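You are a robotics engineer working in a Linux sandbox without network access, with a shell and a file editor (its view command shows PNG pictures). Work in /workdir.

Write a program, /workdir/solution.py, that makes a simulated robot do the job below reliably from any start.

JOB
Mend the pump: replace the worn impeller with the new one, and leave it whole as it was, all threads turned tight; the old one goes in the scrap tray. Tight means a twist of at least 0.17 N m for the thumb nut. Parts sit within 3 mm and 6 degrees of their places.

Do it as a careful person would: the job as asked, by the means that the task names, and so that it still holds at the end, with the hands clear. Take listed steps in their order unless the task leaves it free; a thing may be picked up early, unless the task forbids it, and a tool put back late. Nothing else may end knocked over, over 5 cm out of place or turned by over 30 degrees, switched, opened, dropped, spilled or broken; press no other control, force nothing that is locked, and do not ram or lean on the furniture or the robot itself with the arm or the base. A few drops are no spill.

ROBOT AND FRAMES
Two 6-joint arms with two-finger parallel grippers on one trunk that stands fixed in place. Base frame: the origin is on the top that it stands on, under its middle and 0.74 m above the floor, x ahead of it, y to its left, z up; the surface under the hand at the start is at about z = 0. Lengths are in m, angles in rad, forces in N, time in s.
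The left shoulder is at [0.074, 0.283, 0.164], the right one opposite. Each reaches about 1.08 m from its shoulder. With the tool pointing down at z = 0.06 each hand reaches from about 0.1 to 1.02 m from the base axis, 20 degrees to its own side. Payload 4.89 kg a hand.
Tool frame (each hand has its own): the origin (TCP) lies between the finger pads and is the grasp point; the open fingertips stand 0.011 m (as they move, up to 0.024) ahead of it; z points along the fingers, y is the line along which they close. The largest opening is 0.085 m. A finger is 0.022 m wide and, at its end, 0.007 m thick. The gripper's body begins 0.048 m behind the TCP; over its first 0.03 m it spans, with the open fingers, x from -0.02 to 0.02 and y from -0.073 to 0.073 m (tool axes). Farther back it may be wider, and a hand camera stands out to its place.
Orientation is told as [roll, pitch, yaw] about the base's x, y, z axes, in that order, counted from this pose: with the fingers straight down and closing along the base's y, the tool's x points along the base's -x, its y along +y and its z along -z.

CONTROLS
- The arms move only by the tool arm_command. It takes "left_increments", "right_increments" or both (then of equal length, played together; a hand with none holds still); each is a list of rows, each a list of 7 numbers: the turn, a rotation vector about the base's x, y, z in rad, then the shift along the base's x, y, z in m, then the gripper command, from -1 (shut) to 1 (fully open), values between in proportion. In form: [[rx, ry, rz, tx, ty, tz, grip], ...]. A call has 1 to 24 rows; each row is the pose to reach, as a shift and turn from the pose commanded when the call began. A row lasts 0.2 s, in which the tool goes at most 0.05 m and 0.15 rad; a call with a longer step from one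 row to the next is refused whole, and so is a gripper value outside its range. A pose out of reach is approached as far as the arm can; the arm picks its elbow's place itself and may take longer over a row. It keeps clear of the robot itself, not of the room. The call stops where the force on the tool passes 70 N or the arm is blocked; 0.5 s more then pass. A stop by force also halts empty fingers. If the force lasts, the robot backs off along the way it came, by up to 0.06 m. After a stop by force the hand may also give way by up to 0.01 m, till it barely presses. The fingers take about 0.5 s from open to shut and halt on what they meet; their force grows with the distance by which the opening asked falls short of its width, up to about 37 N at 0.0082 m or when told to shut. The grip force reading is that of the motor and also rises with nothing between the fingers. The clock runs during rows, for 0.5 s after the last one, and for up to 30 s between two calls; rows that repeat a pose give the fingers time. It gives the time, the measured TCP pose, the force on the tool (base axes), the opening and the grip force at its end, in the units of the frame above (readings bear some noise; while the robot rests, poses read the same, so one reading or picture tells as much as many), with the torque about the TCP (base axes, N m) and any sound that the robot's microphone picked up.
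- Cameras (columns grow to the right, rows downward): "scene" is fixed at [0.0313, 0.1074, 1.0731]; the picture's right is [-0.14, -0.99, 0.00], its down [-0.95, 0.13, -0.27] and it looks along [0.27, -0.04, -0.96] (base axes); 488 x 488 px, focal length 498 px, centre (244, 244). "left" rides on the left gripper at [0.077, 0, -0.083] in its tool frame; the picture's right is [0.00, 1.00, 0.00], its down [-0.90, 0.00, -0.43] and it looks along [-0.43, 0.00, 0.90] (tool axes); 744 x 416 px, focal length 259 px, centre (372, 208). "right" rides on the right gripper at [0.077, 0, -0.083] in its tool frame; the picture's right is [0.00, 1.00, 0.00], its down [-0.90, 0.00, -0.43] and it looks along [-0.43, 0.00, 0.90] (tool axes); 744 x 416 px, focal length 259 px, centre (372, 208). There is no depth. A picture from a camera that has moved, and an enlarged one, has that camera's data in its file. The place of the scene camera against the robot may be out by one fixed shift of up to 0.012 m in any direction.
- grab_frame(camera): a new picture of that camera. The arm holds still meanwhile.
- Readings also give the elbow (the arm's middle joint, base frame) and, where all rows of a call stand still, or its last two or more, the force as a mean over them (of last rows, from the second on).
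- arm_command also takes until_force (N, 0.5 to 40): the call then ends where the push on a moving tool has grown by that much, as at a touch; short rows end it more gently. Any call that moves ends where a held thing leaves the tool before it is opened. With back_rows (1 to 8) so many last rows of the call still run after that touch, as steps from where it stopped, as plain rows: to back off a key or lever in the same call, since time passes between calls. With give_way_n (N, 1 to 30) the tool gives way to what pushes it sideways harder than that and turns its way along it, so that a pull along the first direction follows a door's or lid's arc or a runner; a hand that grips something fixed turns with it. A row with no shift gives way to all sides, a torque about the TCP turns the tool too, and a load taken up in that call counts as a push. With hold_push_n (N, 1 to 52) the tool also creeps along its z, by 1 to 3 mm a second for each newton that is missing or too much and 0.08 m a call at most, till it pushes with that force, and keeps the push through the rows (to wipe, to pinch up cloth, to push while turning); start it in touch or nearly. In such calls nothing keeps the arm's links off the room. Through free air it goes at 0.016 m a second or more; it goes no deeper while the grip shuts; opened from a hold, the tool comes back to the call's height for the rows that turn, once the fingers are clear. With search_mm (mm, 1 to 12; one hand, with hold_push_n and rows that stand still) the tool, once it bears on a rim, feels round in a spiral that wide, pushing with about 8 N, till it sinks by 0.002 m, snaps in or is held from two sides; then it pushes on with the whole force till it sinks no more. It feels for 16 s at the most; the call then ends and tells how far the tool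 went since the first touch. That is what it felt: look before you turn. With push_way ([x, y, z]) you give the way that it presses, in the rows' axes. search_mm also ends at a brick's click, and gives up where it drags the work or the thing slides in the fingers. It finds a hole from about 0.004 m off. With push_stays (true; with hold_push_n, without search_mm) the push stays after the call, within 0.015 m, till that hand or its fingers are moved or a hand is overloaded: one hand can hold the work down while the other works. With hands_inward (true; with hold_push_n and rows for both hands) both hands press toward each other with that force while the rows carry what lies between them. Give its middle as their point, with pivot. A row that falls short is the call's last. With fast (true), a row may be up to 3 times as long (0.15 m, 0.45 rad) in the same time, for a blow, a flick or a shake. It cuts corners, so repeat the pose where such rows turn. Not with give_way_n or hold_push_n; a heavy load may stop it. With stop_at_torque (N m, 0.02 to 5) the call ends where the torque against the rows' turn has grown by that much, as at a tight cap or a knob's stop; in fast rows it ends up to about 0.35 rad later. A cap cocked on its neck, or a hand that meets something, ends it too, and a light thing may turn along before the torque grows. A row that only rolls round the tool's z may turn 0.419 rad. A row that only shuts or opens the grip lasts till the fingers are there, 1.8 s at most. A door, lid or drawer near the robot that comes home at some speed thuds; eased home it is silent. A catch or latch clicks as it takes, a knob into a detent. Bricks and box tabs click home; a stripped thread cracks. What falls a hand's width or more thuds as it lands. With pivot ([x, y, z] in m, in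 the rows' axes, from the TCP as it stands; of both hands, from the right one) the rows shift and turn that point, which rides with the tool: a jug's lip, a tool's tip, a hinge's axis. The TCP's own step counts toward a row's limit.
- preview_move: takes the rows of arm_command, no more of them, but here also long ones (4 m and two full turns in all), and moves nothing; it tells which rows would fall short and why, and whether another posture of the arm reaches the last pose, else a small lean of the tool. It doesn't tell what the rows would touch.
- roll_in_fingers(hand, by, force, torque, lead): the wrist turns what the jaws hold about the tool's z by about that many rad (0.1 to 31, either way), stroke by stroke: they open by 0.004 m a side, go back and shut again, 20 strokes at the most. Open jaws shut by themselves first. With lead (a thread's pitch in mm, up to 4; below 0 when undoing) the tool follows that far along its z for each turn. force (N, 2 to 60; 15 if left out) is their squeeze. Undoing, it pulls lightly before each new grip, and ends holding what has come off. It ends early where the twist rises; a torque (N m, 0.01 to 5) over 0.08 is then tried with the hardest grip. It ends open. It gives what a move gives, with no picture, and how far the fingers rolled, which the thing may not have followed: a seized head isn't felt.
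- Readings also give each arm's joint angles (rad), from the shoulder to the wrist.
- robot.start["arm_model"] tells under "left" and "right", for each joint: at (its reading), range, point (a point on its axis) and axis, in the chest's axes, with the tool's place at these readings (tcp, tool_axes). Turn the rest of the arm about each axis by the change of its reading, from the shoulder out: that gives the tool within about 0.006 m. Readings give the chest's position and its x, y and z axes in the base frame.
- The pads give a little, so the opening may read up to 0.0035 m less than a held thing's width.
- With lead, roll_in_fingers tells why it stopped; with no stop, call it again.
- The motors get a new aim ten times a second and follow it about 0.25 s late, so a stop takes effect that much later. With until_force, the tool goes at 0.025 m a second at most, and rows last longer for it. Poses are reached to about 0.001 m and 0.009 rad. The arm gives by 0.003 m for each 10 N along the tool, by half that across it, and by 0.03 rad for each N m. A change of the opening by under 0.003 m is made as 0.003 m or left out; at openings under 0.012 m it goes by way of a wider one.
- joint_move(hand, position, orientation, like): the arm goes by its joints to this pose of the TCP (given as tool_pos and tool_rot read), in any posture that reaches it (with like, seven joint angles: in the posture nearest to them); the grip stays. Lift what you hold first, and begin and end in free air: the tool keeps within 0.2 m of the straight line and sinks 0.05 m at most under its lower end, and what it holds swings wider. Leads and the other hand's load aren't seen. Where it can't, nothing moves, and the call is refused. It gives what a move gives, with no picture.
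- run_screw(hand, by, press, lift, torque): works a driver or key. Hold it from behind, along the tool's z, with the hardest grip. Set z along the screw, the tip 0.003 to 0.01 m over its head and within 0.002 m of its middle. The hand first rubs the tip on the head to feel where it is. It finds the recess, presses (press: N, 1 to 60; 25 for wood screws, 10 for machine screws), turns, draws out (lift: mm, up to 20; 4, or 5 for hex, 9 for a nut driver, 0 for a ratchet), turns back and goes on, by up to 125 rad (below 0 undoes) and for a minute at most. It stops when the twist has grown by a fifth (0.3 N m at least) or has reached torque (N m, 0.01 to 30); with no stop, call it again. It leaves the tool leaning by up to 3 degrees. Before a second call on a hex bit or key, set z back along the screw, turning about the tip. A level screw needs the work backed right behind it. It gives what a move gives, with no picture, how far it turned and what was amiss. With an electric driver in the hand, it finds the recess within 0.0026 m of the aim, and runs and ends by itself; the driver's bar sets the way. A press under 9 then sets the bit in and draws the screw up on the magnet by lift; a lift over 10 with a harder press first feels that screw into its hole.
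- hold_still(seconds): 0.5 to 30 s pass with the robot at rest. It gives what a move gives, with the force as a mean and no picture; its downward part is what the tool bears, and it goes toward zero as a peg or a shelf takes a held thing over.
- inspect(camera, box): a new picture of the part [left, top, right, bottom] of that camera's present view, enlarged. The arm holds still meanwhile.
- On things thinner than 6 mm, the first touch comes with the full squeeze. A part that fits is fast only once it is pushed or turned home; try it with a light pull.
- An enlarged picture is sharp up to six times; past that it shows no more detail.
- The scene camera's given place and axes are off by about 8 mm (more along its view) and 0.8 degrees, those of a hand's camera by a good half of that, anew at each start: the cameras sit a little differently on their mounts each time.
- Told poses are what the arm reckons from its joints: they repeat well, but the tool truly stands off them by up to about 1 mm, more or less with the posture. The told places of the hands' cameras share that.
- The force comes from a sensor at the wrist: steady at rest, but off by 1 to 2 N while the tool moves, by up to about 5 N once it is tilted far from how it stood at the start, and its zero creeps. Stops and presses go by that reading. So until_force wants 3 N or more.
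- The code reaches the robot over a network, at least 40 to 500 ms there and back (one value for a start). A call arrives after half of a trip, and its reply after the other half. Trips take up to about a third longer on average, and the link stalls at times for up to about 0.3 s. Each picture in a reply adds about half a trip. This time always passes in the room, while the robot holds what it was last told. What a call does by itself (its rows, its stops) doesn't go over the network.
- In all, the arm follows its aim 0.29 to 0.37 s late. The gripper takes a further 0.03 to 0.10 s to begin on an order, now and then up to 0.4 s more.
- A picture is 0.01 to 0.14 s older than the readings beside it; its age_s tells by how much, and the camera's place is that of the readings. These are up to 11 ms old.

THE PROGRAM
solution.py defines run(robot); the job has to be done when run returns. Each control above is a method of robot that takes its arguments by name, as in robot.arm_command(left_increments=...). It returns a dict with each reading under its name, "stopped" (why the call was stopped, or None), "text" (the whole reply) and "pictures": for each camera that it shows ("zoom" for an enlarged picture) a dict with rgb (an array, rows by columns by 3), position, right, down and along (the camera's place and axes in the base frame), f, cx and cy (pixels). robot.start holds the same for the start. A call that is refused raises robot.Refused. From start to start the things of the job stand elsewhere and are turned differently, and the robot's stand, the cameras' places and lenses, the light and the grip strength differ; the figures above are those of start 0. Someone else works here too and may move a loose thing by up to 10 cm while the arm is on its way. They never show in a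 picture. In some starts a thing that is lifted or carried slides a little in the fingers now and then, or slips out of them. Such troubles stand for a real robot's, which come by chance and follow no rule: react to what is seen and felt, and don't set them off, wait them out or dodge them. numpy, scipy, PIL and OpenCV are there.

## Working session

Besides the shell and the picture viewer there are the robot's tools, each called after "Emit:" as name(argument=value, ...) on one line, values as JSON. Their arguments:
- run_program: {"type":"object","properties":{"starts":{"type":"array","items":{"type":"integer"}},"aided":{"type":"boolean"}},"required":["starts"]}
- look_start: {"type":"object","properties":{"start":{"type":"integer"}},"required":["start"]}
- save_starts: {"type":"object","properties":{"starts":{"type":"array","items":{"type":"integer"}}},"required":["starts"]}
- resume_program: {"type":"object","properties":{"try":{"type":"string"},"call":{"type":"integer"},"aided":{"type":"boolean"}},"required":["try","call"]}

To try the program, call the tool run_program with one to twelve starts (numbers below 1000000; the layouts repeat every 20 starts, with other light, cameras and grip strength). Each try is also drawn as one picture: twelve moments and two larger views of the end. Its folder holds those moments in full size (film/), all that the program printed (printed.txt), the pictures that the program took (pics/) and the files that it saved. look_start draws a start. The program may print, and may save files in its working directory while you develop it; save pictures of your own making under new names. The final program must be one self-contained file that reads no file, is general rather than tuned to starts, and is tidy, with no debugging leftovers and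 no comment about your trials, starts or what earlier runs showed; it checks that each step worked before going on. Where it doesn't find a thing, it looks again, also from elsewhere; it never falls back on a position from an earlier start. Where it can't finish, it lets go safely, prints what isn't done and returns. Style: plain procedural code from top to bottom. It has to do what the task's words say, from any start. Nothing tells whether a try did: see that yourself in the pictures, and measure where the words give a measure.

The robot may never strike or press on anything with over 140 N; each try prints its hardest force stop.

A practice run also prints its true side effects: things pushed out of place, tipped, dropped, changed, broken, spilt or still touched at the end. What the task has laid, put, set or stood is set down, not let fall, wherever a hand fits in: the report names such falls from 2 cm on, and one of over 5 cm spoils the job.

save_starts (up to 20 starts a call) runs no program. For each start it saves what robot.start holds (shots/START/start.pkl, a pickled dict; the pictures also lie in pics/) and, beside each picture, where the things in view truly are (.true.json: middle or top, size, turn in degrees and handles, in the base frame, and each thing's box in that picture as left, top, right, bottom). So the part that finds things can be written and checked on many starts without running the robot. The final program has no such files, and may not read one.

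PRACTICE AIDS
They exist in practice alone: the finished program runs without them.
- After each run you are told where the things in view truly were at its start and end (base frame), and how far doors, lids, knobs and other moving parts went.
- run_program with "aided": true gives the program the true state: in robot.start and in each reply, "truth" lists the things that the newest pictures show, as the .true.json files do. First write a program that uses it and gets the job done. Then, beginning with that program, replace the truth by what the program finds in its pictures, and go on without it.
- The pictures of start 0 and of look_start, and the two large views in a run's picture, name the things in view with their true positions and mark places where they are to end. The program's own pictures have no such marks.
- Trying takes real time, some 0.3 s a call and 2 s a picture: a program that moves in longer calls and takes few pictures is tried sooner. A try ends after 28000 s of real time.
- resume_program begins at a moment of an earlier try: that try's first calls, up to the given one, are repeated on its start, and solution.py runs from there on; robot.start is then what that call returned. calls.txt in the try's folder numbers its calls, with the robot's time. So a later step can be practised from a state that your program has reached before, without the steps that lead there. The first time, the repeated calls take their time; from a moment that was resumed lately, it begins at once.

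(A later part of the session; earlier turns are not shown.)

```bash
cd /workdir/dev; cat p4_handling.py
```

```text
# ---------------------------------------------------------------- looking for things

STATIONS = [(hand, np.array([x, y * SIDE[hand]])) for x, y in ((0.42, 0.2), (0.62, 0.1), (0.25, 0.2)) for hand in SIDE]


def strain(hand, xy):
    """How badly a place suits a hand: best is half a metre from its arm's base and well away from the other's."""
    return abs(distance(xy, arm_base(hand)) - 0.5) + 3 * max(0.35 - distance(xy, arm_base(OTHER[hand])), 0.0)


def hands_by_reach(xy):
    return sorted(SIDE, key=lambda hand: strain(hand, xy))


def look_round(hand, spot, z):
    """Wide pictures to three sides from above a spot."""
    rest(OTHER[hand])
    rise(hand, z)
    poses = [aloft(hand, upright(spot, z, neutral_yaw(hand, spot) + turn), z) for turn in (-2.1, 0.0, 2.1)]
    return [photo(hand) for pose in poses if can_go(hand, pose) and swing(hand, pose)]


def survey():
    """Look over the table, from more places if need be, till the pump, the tray and the new impeller are found."""
    for hand in SIDE:
        rise(hand, 0.5)
    for hand in sorted(SIDE, key=lambda hand: -position(hand)[1] * SIDE[hand]):
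        rest(hand)
    views = []
    for pair in range(0, len(STATIONS), 2):
        for hand, spot in STATIONS[pair:pair + 2]:
            views += look_round(hand, spot, 0.52)
        rest(hand)
        views.append(photo("scene"))
        places = read_table(views)
        if all(place is not None for place in places):
            return places
    raise Trouble("the pump, the tray or the new impeller was not found")


def stand_off(hand):
    """How far the hand keeps beside what it looks at, to see past its load."""
    return 0.09 if state.load[hand] else 0.0


def find(hand, guess, yaw, pattern, size, others=(), z=TRAVEL_Z):
    """Look from above for a thing that may have been moved, from other sides too; give its xy, or None."""
    rest(OTHER[hand])
    for turn in (0.0, 2.1, -2.1, 1.05, -1.05):
        look = nearest_yaw(hand, guess, yaw + turn)
        pose = aloft(hand, upright(guess[:2] + stand_off(hand) * heading(look), 0.0, look), TRAVEL_Z if turn else z)
        if approach(hand, pose):
            for reach in (0.02, 0.13):
                middle = locate(close_up(hand, guess, size + reach), pattern, guess, reach, others)
                if middle is not None and np.abs(middle - guess).max() < reach - 0.002:
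                    return middle[:2]
    return None


def pinpoint(hand, guess, z, yaw, read, size):
    """Look at a thing from opposite sides; give where the lines of sight cross and its heading, or None."""
    views, sightings = [], []
    for count, eighths in enumerate((0, 4, 2, 6, 1, 5, 3, 7)):
        look = nearest_yaw(hand, guess, yaw + eighths * np.pi / 4)
        if approach(hand, upright(guess[:2] + 0.8 * stand_off(hand) * heading(look), z, look)):
            view = close_up(hand, guess, size + 0.01)
            sighting = read(view, guess)
            if sighting is not None:
                views.append(view)
                sightings.append(sighting)
        if count % 2 and len(views) >= 2:
            points, axes = zip(*sightings)
            note("pinpoint", crossing(views, points), np.degrees(axes)) #DEV
            return crossing(views, points), np.angle(np.exp(2j * np.array(axes)).sum()) / 2
    return None


def find_pump(hand, yaw):
    pattern, z = (STRAINER_RIM, RIM_Z) if state.strainer.place == "pump" else (FLANGE, FLANGE_Z)
    for _ in range(4):
        before = state.pump.xy
        found = find(hand, at(before, z), yaw, pattern, 0.075)
        if found is None:
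            break
        state.pump.xy = found
        if distance(before, found) < 0.02:
            return
    raise Trouble("the pump was not found")


def measure_pump(hand, read, level, yaw):
    """Measure the pump's middle and heading exactly, by what lies on it at that level."""
    load = state.load[hand]
    rest(OTHER[hand])
    for attempt in range(3):
        if attempt or not load:
            find_pump(hand, yaw)
        found = pinpoint(hand, at(state.pump.xy, level), CARRY_Z + (load.hold if load else 0.025), yaw, read, 0.052)
        if found is not None and abs(found[0][2] - level) < 0.003:
            state.pump.xy = found[0][:2]
            state.pump.heading += wrap(found[1] - state.pump.heading, np.pi)
            note("pump", state.pump.xy, np.degrees(state.pump.heading)) #DEV
            return
    raise Trouble("the pump could not be measured")


def stud(side):
    return state.pump.xy + side * STUD_RADIUS * heading(state.pump.heading)


def views_from(hand, stations, half):
    """Pictures of the pump's top from stations given as (twist, step ahead, step aside, height)."""
    views = []
    for turn, ahead, aside, z in stations:
        yaw = neutral_yaw(hand, state.pump.xy) + turn
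        if approach(hand, upright(state.pump.xy + ahead * heading(yaw) + aside * heading(yaw + np.pi / 2), z, yaw)):
            views.append(close_up(hand, at(state.pump.xy, NUT_TOP), half))
    return views


def inspect_pump(hand):
    """Measure the closed pump from all round: its middle, and its heading by the spout."""
    jaws(hand, OPEN)
    for start in (-2.36, -2.7, -2.0):
        find_pump(hand, neutral_yaw(hand, state.pump.xy) + start)
        guess = at(state.pump.xy, RIM_Z)
        views = views_from(hand, [(start + k * np.pi / 2, 0, 0, 0.26) for k in range(4)], 0.11)
        fit_height(hand, views, guess)
        points = [locate(view, STRAINER_RIM, guess, 0.025) for view in views]
        if len(points) == 4 and all(point is not None for point in points):
            middle, = fit_mount(hand, [(view, 0, project(view, point)) for view, point in zip(views, points)], [guess])
            spout = locate_spout(views, middle)
            if spout is not None:
                state.pump.xy, state.pump.heading = middle[:2], spout - np.pi / 2
                note("pump", state.pump.xy, np.degrees(state.pump.heading)) #DEV
                return
    raise Trouble("the pump's spout was not found")


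def calibrate(hand):
    """Correct a hand's camera on the two nuts, whose height is known."""
    stations = np.array([(-2.4, 0, 0, 0.29), (-1.2, -0.04, 0.03, 0.29), (0, 0, -0.04, 0.29), (1.2, 0.04, 0, 0.29),
                         (2.4, 0, 0.03, 0.29), (2.4, 0, 0, 0.22), (1.2, 0.02, 0.03, 0.22), (0, 0, 0, 0.22),
                         (-1.2, 0, -0.02, 0.22), (-2.4, 0.02, 0, 0.22)])
    jaws(hand, OPEN)
    for turn in (0.0, 0.3, -0.3):
        find_pump(hand, neutral_yaw(hand, state.pump.xy) + stations[0, 0])
        marks, sightings = [at(stud(side), NUT_TOP) for side in (1, -1)], []
        for view in views_from(hand, stations + [turn, 0, 0, 0], 0.075):
            points = [locate(view, NUT_FACE, mark, 0.028) for mark in marks]
            sightings += [(view, k, project(view, point)) for k, point in enumerate(points) if point is not None]
        if len(sightings) >= 10:
            first, second = fit_mount(hand, sightings, marks)
            if abs(distance(first, second) - 2 * STUD_RADIUS) < 0.0015:
                state.pump.xy, state.pump.heading = (first + second)[:2] / 2, bearing(first - second)
                note("pump", state.pump.xy, np.degrees(state.pump.heading), distance(first, second)) #DEV
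                return
    raise Trouble("the nuts were not found")


def behind_pump(point, yaw):
    """Whether the pump hides a point on the table from a hand camera that looks along yaw."""
    ahead, aside = [(point[:2] - state.pump.xy) @ heading(yaw + turn) for turn in (0, np.pi / 2)]
    return point[2] < 0.1 and 0 < ahead < 0.18 and abs(aside) < 0.06


def examine(part, guess):
    """Look at a place from four sides; give how the part lies there, or None."""
    for hand, height in product(hands_by_reach(guess), (0.09, 0.16, 0.25)):
        z = max(guess[2] + height, 0.24 if distance(guess, state.pump.xy) < 0.22 else 0.0)
        yaws = neutral_yaw(hand, guess) + np.linspace(-2.36, 2.36, 13)
        poses = [upright(guess[:2] - (0.01 + 0.55 * (z - guess[2])) * heading(yaw), z, yaw) for yaw in yaws]
        poses = [pose for pose in poses if room(hand, pose) > 0.01 and not behind_pump(guess, pose[1])]
        if len(poses) < 4:
            continue
        poses = [poses[k] for k in np.linspace(0, len(poses) - 1, 4).round().astype(int)]
        rest(OTHER[hand])
        jaws(hand, OPEN)
        rise(hand)
        views = [close_up(hand, guess, part.size + 0.025) for pose in poses if approach(hand, pose)]
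        if len(views) >= 2:
            return fit_shape(views, part, guess)
    return None


def search(part):
    """Look for a part from above where it was last, then from elsewhere; give how it lies."""
    twins = [at(other.xy, other.foot + other.half) for other in state.parts
             if other.name == part.name and other is not part]
    views, ruled_out = [], list(twins)
    for hand, spot in [(hands_by_reach(part.xy)[0], part.xy)] + STATIONS:
        jaws(hand, OPEN)
        views += look_round(hand, spot, 0.45)
        hide_leaflet(views)
        for _ in range(2 if len(views) > 1 else 0):
            guess = likeliest_place(views, part, ruled_out)
            if guess is None:
                break
            lie = examine(part, guess)
            if lie is not None and all(np.linalg.norm(middle_of(part, *lie) - twin) > 0.012 for twin in twins):
                return lie
            ruled_out.append(guess)
    raise Trouble("the %s was not found" % part.name)


# ---------------------------------------------------------------- taking and putting

def grasp(part, foot, turn, by_handle, yaw, cocked):
    """The TCP and rotation of a tool on a part's handle or underside, turned by yaw and cocked about its jaws' line."""
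    aside, level = (0.0, part.hold - FINGER_LENGTH) if by_handle else part.underside[:2]
    frame = turn * Rotation.from_rotvec(UP * yaw)
    tool = frame * Rotation.from_rotvec([0.0, np.pi * by_handle + cocked, 0.0])
    past = 0.007 * abs(np.sin(cocked))
    level += (1 if by_handle else -1) * (0.011 * abs(np.sin(cocked)) + past * np.cos(cocked))
    return foot + frame.apply([0.0, aside, level]) + (past - FINGER_LENGTH) * tool.apply(UP), tool


def standing_pose(hand, part, foot, yaw):
    """The pose in which a hand stands its load upright."""
    return as_pose(hand, *grasp(part, foot, Rotation.identity(), True, yaw, part.cocked))


def holds(hand, width):
    return abs(reading(hand, "opening") - width) < 0.003


def grip(hand, width, pose):
    """Come in along the tool's axis and shut the jaws; tell whether they hold something of that width."""
    jaws(hand, width + 0.013)
    settle(hand, drawn_back(pose, 0.03))
    if feel_to(hand, pose[0]) > 0.003:
        return False
    settle(hand, pose)
    jaws(hand, 0.0)
    note("grip", position(hand), reading(hand, "opening")) #DEV
    return holds(hand, width)


def load_with(hand, part):
    state.load[hand], part.place, part.gripped = part, "hand", reading(hand, "opening")


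def lift(hand, part, cocked=0.0, square=True):
    """Draw a gripped part up gently; tell whether it came."""
    load_with(hand, part)
    part.in_hand, part.cocked, part.square = part.heading - tool_yaw(hand), cocked, square
    return feel_to(hand, position(hand) + 0.025 * UP, 10) < 0.004


def let_go(hand, place="astray"):
    """Open the jaws a little and draw back; a load is left in that place."""
    part, state.load[hand] = state.load[hand], None
    if part:
        part.place, part.heading = place, tool_yaw(hand) + part.in_hand
        part.xy = drawn_back(pose_of(hand), -FINGER_LENGTH)[0][:2]
    if state.grip[hand] == -1:
        jaws(hand, reading(hand, "opening") + 0.013)
    shift(hand, -0.045 * orientation(hand).apply(UP))


def choose_grip(point, yaw, period, hands=SIDE):
    """A hand, and a yaw a whole number of periods from the given one, for coming down onto a point; or None.

    Grips are preferred with which the wrist can go on to turn the given yaw into the pump's heading."""
    for margin, hand in product((0.025, 0.005), [hand for hand in hands_by_reach(point) if hand in hands]):
        neutral = neutral_yaw(hand, point)
        turns = wrap(yaw + np.arange(0, 2 * np.pi - 0.01, period) - neutral)
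        later = wrap(neutral + turns - yaw + state.pump.heading - neutral_yaw(hand, state.pump.xy))
        for turn in turns[np.argsort(np.abs(np.abs(turns) - np.pi / 2) + 2 * (np.abs(later) > 2.4))]:
            pose = upright(point, point[2], neutral + turn)
            if abs(turn) <= TWIST_LIMIT and room(hand, pose) > margin:
                rest(OTHER[hand])
                if can_reach(hand, pose):
                    return hand, pose[1]
    return None


def pick_up(part):
    """Take a part from where it was put aside; give the hand that holds it, or None."""
    others = [other.xy for other in state.parts if other.place == "aside" and other is not part]
    choice = choose_grip(at(part.xy, part.hold), part.heading + part.flat, part.period)
    if choice is not None:
        hand, yaw = choice
        jaws(hand, OPEN)
        before = part.xy
        found = find(hand, at(before, min(part.face, part.size)), yaw, part.pattern, part.size, others)
        near = found is not None and distance(before, found) < 0.02
        sighting = pinpoint(hand, at(found, part.face), part.hold + 0.045, yaw, part.read, part.size) if near else None
        if sighting is not None and abs(sighting[0][2] - part.face) < 0.003:
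            if part.symmetry:
                turned_by = wrap(sighting[1] - part.heading, part.symmetry)
                part.heading, yaw = part.heading + turned_by, nearest_yaw(hand, before, yaw + turned_by)
            if grip(hand, part.width, upright(sighting[0], part.hold, yaw)) and lift(hand, part):
                return hand
            let_go(hand)
    part.place = "astray"
    return None


def free_spots(hand, part):
    """Places on the bare mat where a part can stand and be taken again, the best first."""
    spots = table_sheet(0.0)[::4, ::4, :2].reshape(-1, 2)
    landmarks = [state.pump.xy, arm_base(hand), arm_base(OTHER[hand]), (0, 0)]
    from_pump, reach, from_other_arm, from_post = cdist(landmarks, spots)
    spare = [ndimage.distance_transform_edt(state.bare)[::4, ::4].ravel() * TABLE_CELL - 0.058,
             from_pump - 0.145 - part.size, reach - 0.27, 0.8 - reach, from_other_arm - 0.27, from_post - 0.16]
    for other in [other for other in state.parts if other.place == "aside"] + [state.tray]:
        apart = 0.17 if "strainer" in (part.name, other.name) else 0.09
        spare.append(np.linalg.norm(spots - other.xy, axis=1) - apart)
    spare = np.min(spare, axis=0)
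    cost = from_pump + 0.5 * np.abs(reach - 0.45) + np.maximum(0.38 - from_other_arm, 0) - 6 * np.minimum(spare, 0.035)
    return spots[spare > 0][np.argsort(cost[spare > 0])]


def set_down(hand, pose, place):
    """Lower the load till it touches what lies under it at about that pose, and let it go."""
    if not (travel(hand, pose) and swing(hand, raised(pose, pose[0][2] + 0.024))):
        raise Trouble("the %s could not be brought to its place" % state.load[hand].name)
    if feel_to(hand, pose[0] - 0.024 * UP) < 0.002:
        raise Trouble("the %s met no ground" % state.load[hand].name)
    note("down", state.load[hand].name, position(hand)) #DEV
    let_go(hand, place)


def put_aside(hand):
    part, refused = state.load[hand], []
    rest(OTHER[hand])
    for xy in free_spots(hand, part):
        if len(refused) > 8:
            break
        if any(distance(xy, other) < 0.08 for other in refused):
            continue
        yaw = nearest_yaw(hand, xy, tool_yaw(hand), np.pi)
        pose = standing_pose(hand, part, at(xy, 0.0), yaw)
        poses = [upright(xy, part.hold, neutral_yaw(hand, xy) + turn) for turn in np.linspace(-2.4, 2.4, 7)]
        if min(room(hand, way) for way in [pose, drawn_back(pose, 0.045), *poses]) < 0.03:
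            continue
        look = upright(xy + stand_off(hand) * heading(yaw), TRAVEL_Z, yaw)
        if can_reach(hand, pose) and can_reach(hand, look) and travel(hand, look):
            if locate(photo(hand), BARE_MAT, at(xy, 0.0), 0.002) is not None:
                part.foot = 0.0
                set_down(hand, pose, "aside")
                return
        refused.append(xy)
    raise Trouble("there is no room for the %s" % part.name)


# ---------------------------------------------------------------- parts that have gone astray

def plan_grips(part, foot, turn):
    """Ways to take a part as it lies, as (hand, pose, by the handle, cocked); the plainest and roomiest first."""
    lowest = lowest_of(part, foot, turn)
    plans, cocks = [], np.radians([0, 20, -20, 33, 45, 65, 90, -90])
    for by_handle, yaw, cocked in product((True, False), np.arange(0, 6.28, part.period), cocks):
        point, tool = grasp(part, foot, turn, by_handle, yaw, cocked)
        wide = 0.013 + (part.width if by_handle else part.underside[2]) / 2
        fingertips = point + tool.apply(list(product((-0.011, 0.011), (-wide, wide), [FINGER_LENGTH - 0.002])))
        leaning = np.arccos(np.clip(-tool.apply(UP)[2], -1, 1))
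        across_wall = abs(cocked) > 0.8 and part.underside[0] and not by_handle
        if leaning > 0.65 or fingertips[:, 2].min() < lowest + 0.002 or across_wall:
            continue
        passes = 0 if by_handle and abs(cocked) < 0.8 else 1 + by_handle
        for hand in SIDE:
            pose = as_pose(hand, point, tool)
            space = min(room(hand, way) for way in [pose, *way_in(hand, pose)])
            cost = passes + 0.6 * abs(cocked) + 0.3 * (cocked < 0) + 0.3 * leaning - 20 * min(space, 0.03)
            if space > 0:
                plans.append((cost + strain(hand, point) + state.luck.uniform(0, 0.2 * part.misses),
                              hand, pose, by_handle, cocked))
    return [plan[1:] for plan in sorted(plans, key=lambda plan: plan[0])]


def meetings(giver, part, by_handle, cocked):
    """Poses (giver's, taker's) in which both hands lean alike and hold a part by its two ends."""
    held = grasp(part, STILL, Rotation.identity(), by_handle, 0.0, cocked)[1]
    spots = ((0.5, 0.0, 0.3), (0.5, 0.0, 0.42), (0.6, 0.0, 0.48))
    for spot, side, yaw in product(spots, SIDE[giver] * np.radians([120, 60, 135, 45]), (np.pi, 0.0)):
        tool = attitude(side + np.pi * (cocked >= 0), np.cross(UP, at(heading(side), 0.0)) * (np.pi - abs(cocked)) / 2)
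        yield (as_pose(giver, *grasp(part, np.array(spot), tool * held.inv(), by_handle, 0.0, cocked)),
               as_pose(OTHER[giver], *grasp(part, np.array(spot), tool * held.inv(), not by_handle, yaw, 0.0)))


def pass_over(giver, part, by_handle, cocked):
    """Let the other hand take a part by its free end."""
    taker = OTHER[giver]
    rest(taker)
    rise(giver)
    for offer, pose in meetings(giver, part, by_handle, cocked):
        start = drawn_back(pose, 0.1)
        if not (min(room(giver, offer), room(taker, pose)) > 0.03 and is_free(giver, offer) and swing(giver, offer)):
            continue
        if not (is_free(taker, start) and can_go(taker, start, pose) and swing(taker, start)):
            continue
        if grip(taker, part.underside[2] if by_handle else part.width, pose):
            state.load[giver] = None
            load_with(taker, part)
            let_go(giver)
            swing(giver, drawn_back(offer, 0.1))
            rest(giver)
            rest(taker)
            return
        let_go(taker)
        rest(taker)
        break
    raise Trouble("the %s could not be passed to the other hand" % part.name)


def come_over(part, foot, turn):
    """Bring a hand to above the best grip in reach on a part that lies so; give that plan, or None."""
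    for hand, pose, by_handle, cocked in plan_grips(part, foot, turn)[:80]:
        rest(OTHER[hand])
        if can_reach(hand, pose) and travel(hand, way_in(hand, pose)[0]) and swing(hand, way_in(hand, pose)[1]):
            note("gather", part.name, hand, pose, by_handle, cocked) #DEV
            return hand, pose, by_handle, cocked
    return None


def fetch_out(part, ground):
    """Grip a part that can't be taken properly anyhow, with the fingertips just over the ground, and lay it aside."""
    note("fetch out", part.name, ground) #DEV
    foot = at(part.xy, ground + 0.003 + FINGER_LENGTH - part.hold)
    plan = come_over(part, foot, Rotation.from_rotvec(UP * part.heading))
    if plan is not None:
        hand, pose, _, cocked = plan
        widest = min(1.4 * part.size, 0.07)
        grip(hand, widest, pose)
        if 0.004 < reading(hand, "opening") < widest and lift(hand, part, cocked, False):
            put_aside(hand)
        else:
            let_go(hand)
    part.place, part.misses, part.doubt = "astray", part.misses + 1, STILL


def gather(part):
    """Find a part wherever and however it lies and get its handle into a hand; give that hand, or None."""
    foot, turn = search(part)
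    axis, middle, length = turn.apply(UP), middle_of(part, foot, turn), turn.apply([1.0, 0.0, 0.0])
    part.xy = middle[:2]
    if part.name == "cover":
        part.heading += wrap(bearing(length) - part.heading, np.pi)
    off_seat = np.linalg.norm(middle - at(state.pump.xy, part.seat + part.half))
    if part.name != "nut" and axis[2] > 0.9 and off_seat < 0.007:
        part.place = "pump"
        return None
    if abs(axis[2]) > 0.988:
        axis, length = np.sign(axis[2]) * UP, at(heading(part.heading + part.flat), 0.0)
    across = np.cross(axis, length if part.name == "cover" or abs(axis[2]) == 1 else -UP)
    across /= np.linalg.norm(across)
    square = Rotation.from_matrix(np.c_[np.cross(across, axis), across, axis])
    plan = come_over(part, middle - part.half * axis, square) if part.misses % 3 < 2 else None
    if plan is None:
        fetch_out(part, max(lowest_of(part, foot, turn), 0.0))
        return None
    hand, pose, by_handle, cocked = plan
    passed = not by_handle or abs(cocked) > 0.8
    if not (grip(hand, part.width if by_handle else part.underside[2], pose)
            and lift(hand, part, 0.0 if passed else cocked, axis[2] == 1 and cocked == 0)):
        part.misses, part.doubt = part.misses + 1, axis
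        let_go(hand)
        return None
    part.misses, part.doubt = 0, STILL
    while not by_handle or abs(cocked) > 0.8:
        pass_over(hand, part, by_handle, cocked)
        hand, by_handle, cocked = OTHER[hand], not by_handle, 0.0
    return hand


def take(part):
    """Get a part's handle into a hand, wherever the part is; give that hand."""
    for _ in range(7):
        if state.reply["time_s"] > PATIENCE:
            break
        hand = {"pump": part.take_off, "aside": pick_up}.get(part.place, gather)(part)
        if hand:
            return hand
    raise Trouble("the %s could not be taken" % part.name)
```

```bash
cd /workdir/dev; cat p5_job.py
```

```text
# ---------------------------------------------------------------- setting parts on the pump

def unload(hand):
    """Ease off till the hand neither presses nor pulls."""
    for _ in range(6):
        if abs(upward_force(hand)) < 2.5:
            break
        shift(hand, upward_force(hand) / 3000 * UP)


def comes_away(hand):
    """Try what is held with a light pull; if it stays fast, go back."""
    before = upward_force(hand)
    shift(hand, 0.003 * UP)
    note("try", before, upward_force(hand), position(hand)[2]) #DEV
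    if before - upward_force(hand) < 2.5:
        return True
    shift(hand, -0.003 * UP)
    return False


def line_up(hand, part):
    """Hold a part over the pump's axis, turned as it sat there or else by half a turn; tell whether that worked.

    The hand's camera shows how the part lies in the fingers."""
    face = position(hand) - (part.hold - part.face) * UP
    sighting = part.read(close_up(hand, face, part.size), face) if part.symmetry else None
    if sighting is not None:
        part.in_hand += wrap(sighting[1] - tool_yaw(hand) - part.in_hand, part.symmetry)
    yaw = state.pump.heading - part.in_hand if part.symmetry else tool_yaw(hand)
    neutral = neutral_yaw(hand, state.pump.xy)
    for turn in wrap(np.array([yaw, yaw + np.pi]) - neutral):
        pose = upright(state.pump.xy, position(hand)[2], neutral + turn)
        if abs(turn) <= TWIST_LIMIT and approach(hand, pose):
            settle(hand, pose)
            return True
    return False


def lower_into_place(hand, part, clearance, slack):
    """Feel a part down onto its seat, searching a little if it bears on something; tell whether it got there."""
    home = part.seat + part.hold
    if not (line_up(hand, part) and line_up(hand, part)):
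        return False
    peek(hand) #DEV
    settle(hand, raised(pose_of(hand), home + clearance))
    z = touch_down(hand, home - 0.004)
    note("lower", part.name, position(hand), reading(hand, "wrist_force")) #DEV
    if z > home + slack:
        send(hand, [(STILL, STILL)] * 2, search_mm=4, hold_push_n=8)
        note("searched", position(hand), reading(hand, "wrist_force")) #DEV
    return position(hand)[2] < home + slack


def install(part, put_on):
    """Take a part and put it on the pump; where that fails, stand it on the mat and take it anew."""
    for _ in range(5):
        hand = take(part)
        if part.square and put_on(hand, part):
            return hand
        put_aside(hand)
    raise Trouble("the %s did not go into its place" % part.name)


def remove(part):
    if part.place != "aside":
        put_aside(take(part))


# ---------------------------------------------------------------- the strainer

def pinch_poses(hand):
    """Poses for holding the pump down by its spout, leaning out from under the flange; the plainest first."""
    spout = state.pump.heading + np.pi / 2
    out = at(heading(spout), 0.0)
    for aside, tip in product((0.0, 0.35, -0.35, 0.7, -0.7), (0.5, 0.33, 0.7)):
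        tool = Rotation.from_rotvec(out * aside) * attitude(spout + np.pi, np.cross(UP, out) * tip)
        yield as_pose(hand, at(state.pump.xy, SPOUT_Z) + 0.061 * out - 0.013 * tool.apply(UP), tool)


def pull_pose(hand, strainer):
    """Round two flats of the strainer's knob, with the camera on the side away from the spout."""
    neutral = neutral_yaw(hand, state.pump.xy)
    yaw = neutral + np.clip(wrap(state.pump.heading + np.pi / 2 - neutral), -2.3, 2.3)
    yaw += wrap(state.pump.heading + strainer.flat - yaw, strainer.period)
    return upright(state.pump.xy, strainer.seat + strainer.hold, yaw)


def plan_pulls(strainer):
    """Ways to stand for the pull as (puller, poses of both hands, order of arrival); the roomiest first."""
    plans = []
    for puller, holder in OTHER.items():
        wound = abs(wrap(state.pump.heading - np.pi / 2 - neutral_yaw(holder, state.pump.xy)))
        for rank, pinch in enumerate(pinch_poses(holder)):
            poses = {puller: pull_pose(puller, strainer), holder: pinch}
            pulling = arm_balls(puller, poses[puller])
            space = min(min(room(holder, way, pump=False), gap(arm_balls(holder, way), pulling))
                        for way in way_in(holder, pinch) + [pinch])
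            for first, second in OTHER.items():
                waiting = arm_balls(first, way_in(first, poses[first])[1] if first == holder else poses[first])
                coming = arc(second, rest_pose(second), way_in(second, poses[second])[0], 8)
                passing = min(gap(arm_balls(second, way), waiting) for way in coming)
                cost = 0.0007 * rank + 0.003 * wound - min(space, 0.02) - min(passing, 0.01) + 0.001 * (first == holder)
                if space > 0:
                    plans.append((cost, puller, poses, (first, second)))
    return [plan[1:] for plan in sorted(plans, key=lambda plan: plan[0])]


def take_stations(puller, poses, order):
    """Bring the puller round the knob and the holder to above the spout; tell whether that worked."""
    pull, pinch = poses[puller], poses[OTHER[puller]]
    for hand in order:
        path = way_in(hand, poses[hand])[:2]
        if not can_go(hand, *path, *([] if hand == puller else [pinch])):
            return False
        jaws(hand, 0.05 if hand == puller else 0.035)
        for way in path:
            move(hand, way)
        if hand == puller:
            move(hand, drawn_back(pull, 0.046))
            if locate(photo(hand), STRAINER_RIM, at(state.pump.xy, RIM_Z), 0.004) is None:
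                return False
            settle(hand, drawn_back(pull, 0.03))
            if feel_to(hand, pull[0]) > 0.003:
                return False
    return can_go(OTHER[puller], pinch)


def pull_free(hand, strainer):
    """Grip the knob and pull harder step by step till the snap lets go."""
    jaws(hand, 0.0)
    start = position(hand)[2]
    for _ in range(30):
        if not holds(hand, strainer.width) or upward_force(hand) < -50:
            break
        shift(hand, 0.0015 * UP)
        note("pull", position(hand)[2], upward_force(hand)) #DEV
        if position(hand)[2] > start + 0.004 and upward_force(hand) > -6:
            return True
    unload(hand)
    return False


def hold_and_pull(puller, pinch, strainer):
    holder = OTHER[puller]
    move(holder, drawn_back(pinch, 0.03))
    done = feel_to(holder, pinch[0], 5) < 0.006 and 0.009 < jaws(holder, 0.0) < 0.019 and pull_free(puller, strainer)
    jaws(holder, 0.035)
    for way in way_in(holder, pinch)[::-1]:
        move(holder, way)
    if can_go(holder, rest_pose(holder)):
        rest(holder)
    return done and holds(puller, strainer.width) and lift(puller, strainer)


def pull_off(strainer):
    """Pull the strainer off with one hand while the other holds the pump down."""
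    looker = hands_by_reach(state.pump.xy)[0]
    inspect_pump(looker)
    for attempt in range(12):
        plans = plan_pulls(strainer)
        if not plans:
            break
        puller = plans[attempt % len(plans)][0]
        if attempt or puller != looker:
            inspect_pump(puller)
        plans = [plan for plan in plan_pulls(strainer) if plan[0] == puller] or plans
        puller, poses, order = plans[attempt % len(plans)]
        note("plan", puller, poses[OTHER[puller]], order) #DEV
        if order[0] != puller:
            rest(puller)
        strainer.heading = state.pump.heading
        if take_stations(puller, poses, order) and hold_and_pull(puller, poses[OTHER[puller]], strainer):
            if not can_go(OTHER[puller], rest_pose(OTHER[puller])):
                clear_hands()
            return puller
        let_go(puller, "pump")
        clear_hands()
    raise Trouble("the strainer did not come off")


def snap_on(hand, strainer):
    """Set the strainer on the pump, press it home and try it with a light pull."""
    measure_pump(hand, read_nuts, NUT_TOP, nearest_yaw(hand, state.pump.xy, state.pump.heading + np.pi / 2, np.pi))
    if not lower_into_place(hand, strainer, 0.064, 0.006):
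        return False
    for _ in range(24):
        shift(hand, -0.0015 * UP)
        note("press", position(hand)[2], upward_force(hand), state.reply.get("heard")) #DEV
        if state.reply.get("heard") or upward_force(hand) > 50:
            break
    unload(hand)
    return not comes_away(hand)


def fit_strainer(strainer):
    let_go(install(strainer, snap_on), "pump")


# ---------------------------------------------------------------- the thumb nuts
# The thread is some 40 rad long. With these strokes a nut leaves it in mid-stroke, while it is held.

STROKE = 5.0
FAST_STROKES = 7
LEAD = 0.001 / (2 * np.pi)  # m for each rad
PRESS = 0.01  # m by which the hand bears down on a stiff nut
TIGHT = 0.27  # N m: the twist asked, with a good margin


def spin(hand, angle, step=0.4):
    """Turn a nut along its thread; tell whether it grew stiff on the way."""
    stopped = roll(hand, angle, angle * LEAD, step, stop_at_torque=0.08)
    note("spin", angle, position(hand), reading(hand, "wrist_force"), turning_torque(hand), reading(hand, "opening"), (stopped or "")[:60]) #DEV
    return stopped is not None


def reach_for(nut):
    """Bring an open hand to above a nut on its stud."""
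    hand = hands_by_reach(state.pump.xy)[0]
    jaws(hand, OPEN)
    measure_pump(hand, read_cover, COVER_Z, neutral_yaw(hand, state.pump.xy) + STROKE / 2)
    nut.xy = stud(nut.side)
    move(hand, upright(nut.xy, 0.225, tool_yaw(hand)))
    return hand


def release(hand, nut):
    """Open the jaws round a nut on its stud; fingers that have slid down first come up clear of the cover's knob."""
    sunk = nut.foot + nut.hold - position(hand)[2]
    if sunk > 0.0012:
        jaws(hand, nut.width + 0.004)
        shift(hand, sunk * UP)
    jaws(hand, nut.width + 0.013)


def regrip(hand, nut, turn):
    """Let go of a nut on its stud, see where it is while the wrist winds to that twist, and grip it again."""
    release(hand, nut)
    found = pinpoint(hand, at(nut.xy, nut.foot + nut.face), position(hand)[2], tool_yaw(hand), nut.read, nut.size)
    if found is None:
        raise Trouble("a nut was lost from sight")
    nut.xy, nut.foot = found[0][:2], found[0][2] - nut.face
    yaw = neutral_yaw(hand, nut.xy) + turn
    move(hand, upright(position(hand), position(hand)[2], yaw))
    settle(hand, upright(nut.xy, nut.foot + nut.hold, yaw))
    jaws(hand, 0.0)
    if not holds(hand, nut.width):
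        raise Trouble("a nut was missed")


def turn_and_try(hand):
    spin(hand, STROKE / 8, step=0.1)
    return comes_away(hand)


def unscrew(nut):
    """Turn a nut off its stud. Pressing on it keeps the pump from turning along while it is tight."""
    hand, stiff = reach_for(nut), nut.strokes == 0
    for _ in range(FAST_STROKES + 10):
        regrip(hand, nut, -STROKE / 2)
        if stiff:
            shift(hand, -PRESS * UP, step=0.003)
            roll(hand, 1.3, step=0.055)
            unload(hand)
            stiff = False
        elif nut.strokes < FAST_STROKES:
            stiff = spin(hand, STROKE)
            nut.strokes += not stiff
        elif any(turn_and_try(hand) for _ in range(8)):
            if lift(hand, nut):
                return hand
            let_go(hand, "pump")
            return None
    raise Trouble("a nut did not come off")


def find_stud(hand, side):
    """Where the tip of a bare stud is; the pump is looked for anew if it is not where it was."""
    yaw = neutral_yaw(hand, stud(side)) + np.pi / 2
    rest(OTHER[hand])
    for _ in range(3):
        found = pinpoint(hand, at(stud(side), STUD_Z), CARRY_Z + 0.04, yaw, round_reader(STUD, 0.005), 0.035)
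        if found is not None and distance(found[0], stud(side)) < 0.004:
            return found[0][:2]
        find_pump(hand, yaw)
        measure_pump(hand, read_cover, COVER_Z, yaw)
    raise Trouble("a stud was not found")


def start_thread(hand, nut):
    """Feel a nut onto its stud and give it a turn, trying a little to each side; tell whether the thread took it."""
    tip = find_stud(hand, nut.side)
    yaw, above, lowest = neutral_yaw(hand, tip) + STROKE / 2, STUD_Z + nut.hold + 0.016, nut.seat + nut.hold
    for ahead, aside in ((0, 0), (1, 0), (-1, 0), (0, 1), (0, -1)):
        xy = tip + 0.0011 * (ahead * heading(yaw) + aside * heading(yaw + np.pi / 2))
        move(hand, upright(xy, position(hand)[2], yaw))
        peek(hand) #DEV
        settle(hand, upright(xy, above, yaw))
        if touch_down(hand, lowest) > lowest + 0.001:
            note("stud", ahead, aside, position(hand), reading(hand, "wrist_force")) #DEV
            for _ in range(3):
                spin(hand, -STROKE / 3, step=0.15)
            if not comes_away(hand):
                state.load[hand], nut.place = None, "pump"
                nut.xy, nut.foot, nut.strokes = xy, nut.seat + 0.005, FAST_STROKES - 1
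                return True
        feel_to(hand, at(xy, above), 10)
    return False


def tighten(hand):
    """Press on the nut, so that the pump stays, and turn it till the torque is reached."""
    shift(hand, -PRESS * UP, step=0.003)
    torques = []
    while len(torques) < 36 and (len(torques) < 3 or np.mean(torques[-3:]) < TIGHT):
        roll(hand, -0.04)
        torques.append(turning_torque(hand))
    note("tight", torques, upward_force(hand)) #DEV
    unload(hand)
    return np.mean(torques[-3:]) >= TIGHT


def fit_nut(nut):
    hand = reach_for(nut) if nut.place == "pump" else install(nut, start_thread)
    for _ in range(FAST_STROKES + 4):
        regrip(hand, nut, STROKE / 2)
        nut.strokes -= 1
        if nut.strokes > 0:
            stiff = spin(hand, -STROKE)
        else:
            stiff = any(spin(hand, -STROKE / 2, step=0.11) for _ in range(2))
        if stiff:
            regrip(hand, nut, 0.5)
            if nut.foot < nut.seat + 0.0015 and tighten(hand):
                release(hand, nut)
                let_go(hand)
                return
    raise Trouble("a nut did not turn tight")


# ---------------------------------------------------------------- the cover and the impellers

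def lift_out(part):
    """Lift out a part that sits loose on the pump's axis; the jaws close across the line of the studs."""
    hand = hands_by_reach(state.pump.xy)[0]
    if part.name == "worn impeller":
        hand = (choose_grip(at(state.tray.xy, part.hold), 0.0, part.period) or [hand])[0]
    read, level = (read_cover, COVER_Z) if part.name == "cover" else (read_chamber, GASKET_Z)
    jaws(hand, OPEN)
    measure_pump(hand, read, level, nearest_yaw(hand, state.pump.xy, state.pump.heading, np.pi))
    part.heading = state.pump.heading
    yaw = nearest_yaw(hand, state.pump.xy, state.pump.heading, np.pi)
    if grip(hand, part.width, upright(state.pump.xy, part.seat + part.hold, yaw)) and lift(hand, part):
        return hand
    let_go(hand, "pump")
    return None


def scrap(worn):
    """Set the worn impeller down in the tray, and see that it stands there."""
    for _ in range(6):
        hand = take(worn)
        choice = choose_grip(at(state.tray.xy, worn.hold), 0.0, worn.period, [hand])
        if choice is None:
            put_aside(hand)
            continue
        for _ in range(3):
            before = state.tray.xy
            found = find(hand, at(before, 0.008), choice[1], TRAY, 0.09, z=CARRY_Z + worn.hold)
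            if found is None:
                raise Trouble("the tray was not found")
            state.tray.xy = found
            if distance(before, found) < 0.02:
                break
        set_down(hand, standing_pose(hand, worn, at(found, 0.004), choice[1]), "tray")
        if locate(close_up(hand, at(worn.xy, 0.01), 0.05), IN_TRAY, at(worn.xy, 0.01), 0.01) is not None:
            return
    raise Trouble("the worn impeller is not in the tray")


def seat_loosely(hand, part):
    measure_pump(hand, read_chamber, GASKET_Z, nearest_yaw(hand, state.pump.xy, state.pump.heading + np.pi / 2, np.pi))
    return lower_into_place(hand, part, 0.032, 0.003)


def fit_loose_part(part):
    let_go(install(part, seat_loosely), "pump")


# ---------------------------------------------------------------- the job

def make_part(name, shape, seat, **facts):
    """A part's heights count from its foot, which stands at seat on the pump.

    face is the level that read looks at and hold that of the TCP on its handle, which has that width; underside tells
    where else it can be gripped, as (step from the axis, level, width). It looks the same after a turn by symmetry,
    and can be gripped anew after one by period. Its heading is the pump's while it sits there, and the handle is best
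    gripped turned from that by flat."""
    usual = dict(place="pump", xy=np.zeros(2), foot=seat, half=np.vstack(shape)[:, 2].max() / 2, heading=0.0,
                 in_hand=0.0, symmetry=None, period=np.pi / 6, flat=0.0, misses=0, doubt=STILL)
    return SimpleNamespace(name=name, shape=shape, seat=seat, **{**usual, **facts})


def make_parts():
    nut = dict(shape=NUT_SHAPE, seat=0.154, tint="shiny", size=0.026, pattern=NUT_FACE,
               read=round_reader(NUT_FACE, 0.008), face=0.026, hold=0.040, width=0.0225,
               underside=(0.0, 0.012, 0.0125), take_off=unscrew, strokes=0)
    impeller = dict(shape=IMPELLER_SHAPE, seat=0.137, size=0.035, read=round_reader(HUB_FACE, 0.008),
                    face=0.024, hold=0.039, width=0.014, underside=(0.0, 0.011, 0.043), take_off=lift_out)
    return [make_part("strainer", STRAINER_SHAPE, 0.131, tint="blue", size=0.075, pattern=STRAINER_RIM,
                      read=read_strainer, face=0.054, hold=0.083, width=0.0295, underside=(0.051, 0.02, 0.003),
                      take_off=pull_off, symmetry=np.pi / 12, flat=np.pi / 12),
            make_part("nut", side=1, **nut),
            make_part("nut", side=-1, **nut),
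            make_part("cover", COVER_SHAPE, 0.150, tint="dark", size=0.056, pattern=COVER_PLATE,
                      read=read_cover, face=0.002, hold=0.030, width=0.028, underside=(0.0, 0.012, 0.056),
                      take_off=lift_out, symmetry=np.pi, period=np.pi),
            make_part("worn impeller", tint="olive", pattern=WORN_DISC, **impeller),
            make_part("new impeller", tint="orange", pattern=IMPELLER_DISC, place="astray", **impeller)]


def begin(robot):
    state.robot, state.reply, state.luck = robot, robot.start, np.random.default_rng(0)
    state.grip, state.load, state.parts = dict.fromkeys(SIDE, 1.0), dict.fromkeys(SIDE), make_parts()
    state.strainer = state.parts[0]
    state.mount = {camera: mount_of(camera, picture) for camera, picture in robot.start["pictures"].items()}
    state.gain = dict.fromkeys(state.mount, np.ones(3, np.float32))


def find_things(new):
    pump, tray, new.xy = survey()
    state.pump = SimpleNamespace(xy=pump, heading=0.0)
    state.tray = SimpleNamespace(name="tray", xy=tray)


def calibrate_cameras(*nuts):
    for hand in hands_by_reach(state.pump.xy)[::-1]:
        calibrate(hand)
    for nut in nuts:
        nut.xy = stud(nut.side)


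def stand_back():
    """After a mishap: let go, put down what is carried, and bring the hands to rest."""
    for hand in sorted(SIDE, key=lambda hand: state.load[hand] is not None):
        if state.load[hand]:
            put_aside(hand)
        elif position(hand)[2] < TRAVEL_Z - 0.01 or state.grip[hand] == -1:
            let_go(hand)
    clear_hands()


def give_up():
    """Stand back; if that fails, lower what is still held till it touches, and let go there."""
    try:
        stand_back()
    except (Trouble, state.robot.Refused):
        for hand in [hand for hand in SIDE if state.load[hand]]:
            for _ in range(8):
                if feel_to(hand, position(hand) - 0.06 * UP) > 0.003:
                    break
            let_go(hand)
        clear_hands()


def run(robot):
    begin(robot)
    strainer, first_nut, second_nut, cover, worn, new = state.parts
    steps = [("find the things", find_things, new),
             ("take off the strainer", remove, strainer),
             ("measure the pump", calibrate_cameras, first_nut, second_nut),
             ("undo the first nut", remove, first_nut),
             ("undo the second nut", remove, second_nut),
             ("lift off the cover", remove, cover),
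             ("put the worn impeller in the scrap tray", scrap, worn),
             ("fit the new impeller", fit_loose_part, new),
             ("put the cover back", fit_loose_part, cover),
             ("tighten the second nut", fit_nut, second_nut),
             ("tighten the first nut", fit_nut, first_nut),
             ("snap the strainer on", fit_strainer, strainer),
             ("clear the hands", clear_hands)]
    steps = resume(steps) #DEV
    for count, (_, step, *things) in enumerate(steps):
        stage(steps, count) #DEV
        for attempt in range(5):
            try:
                if attempt:
                    stand_back()
                step(*things)
                break
            except (Trouble, robot.Refused) as trouble:
                traceback.print_exc(file=sys.stdout) #DEV
                print("Trouble: %s." % trouble)
        else:
            print("Not done: %s." % "; ".join(name for name, *_ in steps[count:]))
            try:
                give_up()
            except (Trouble, robot.Refused) as trouble:
                print("The hands could not be cleared: %s." % trouble)
            return
    print("The pump is mended.")
```

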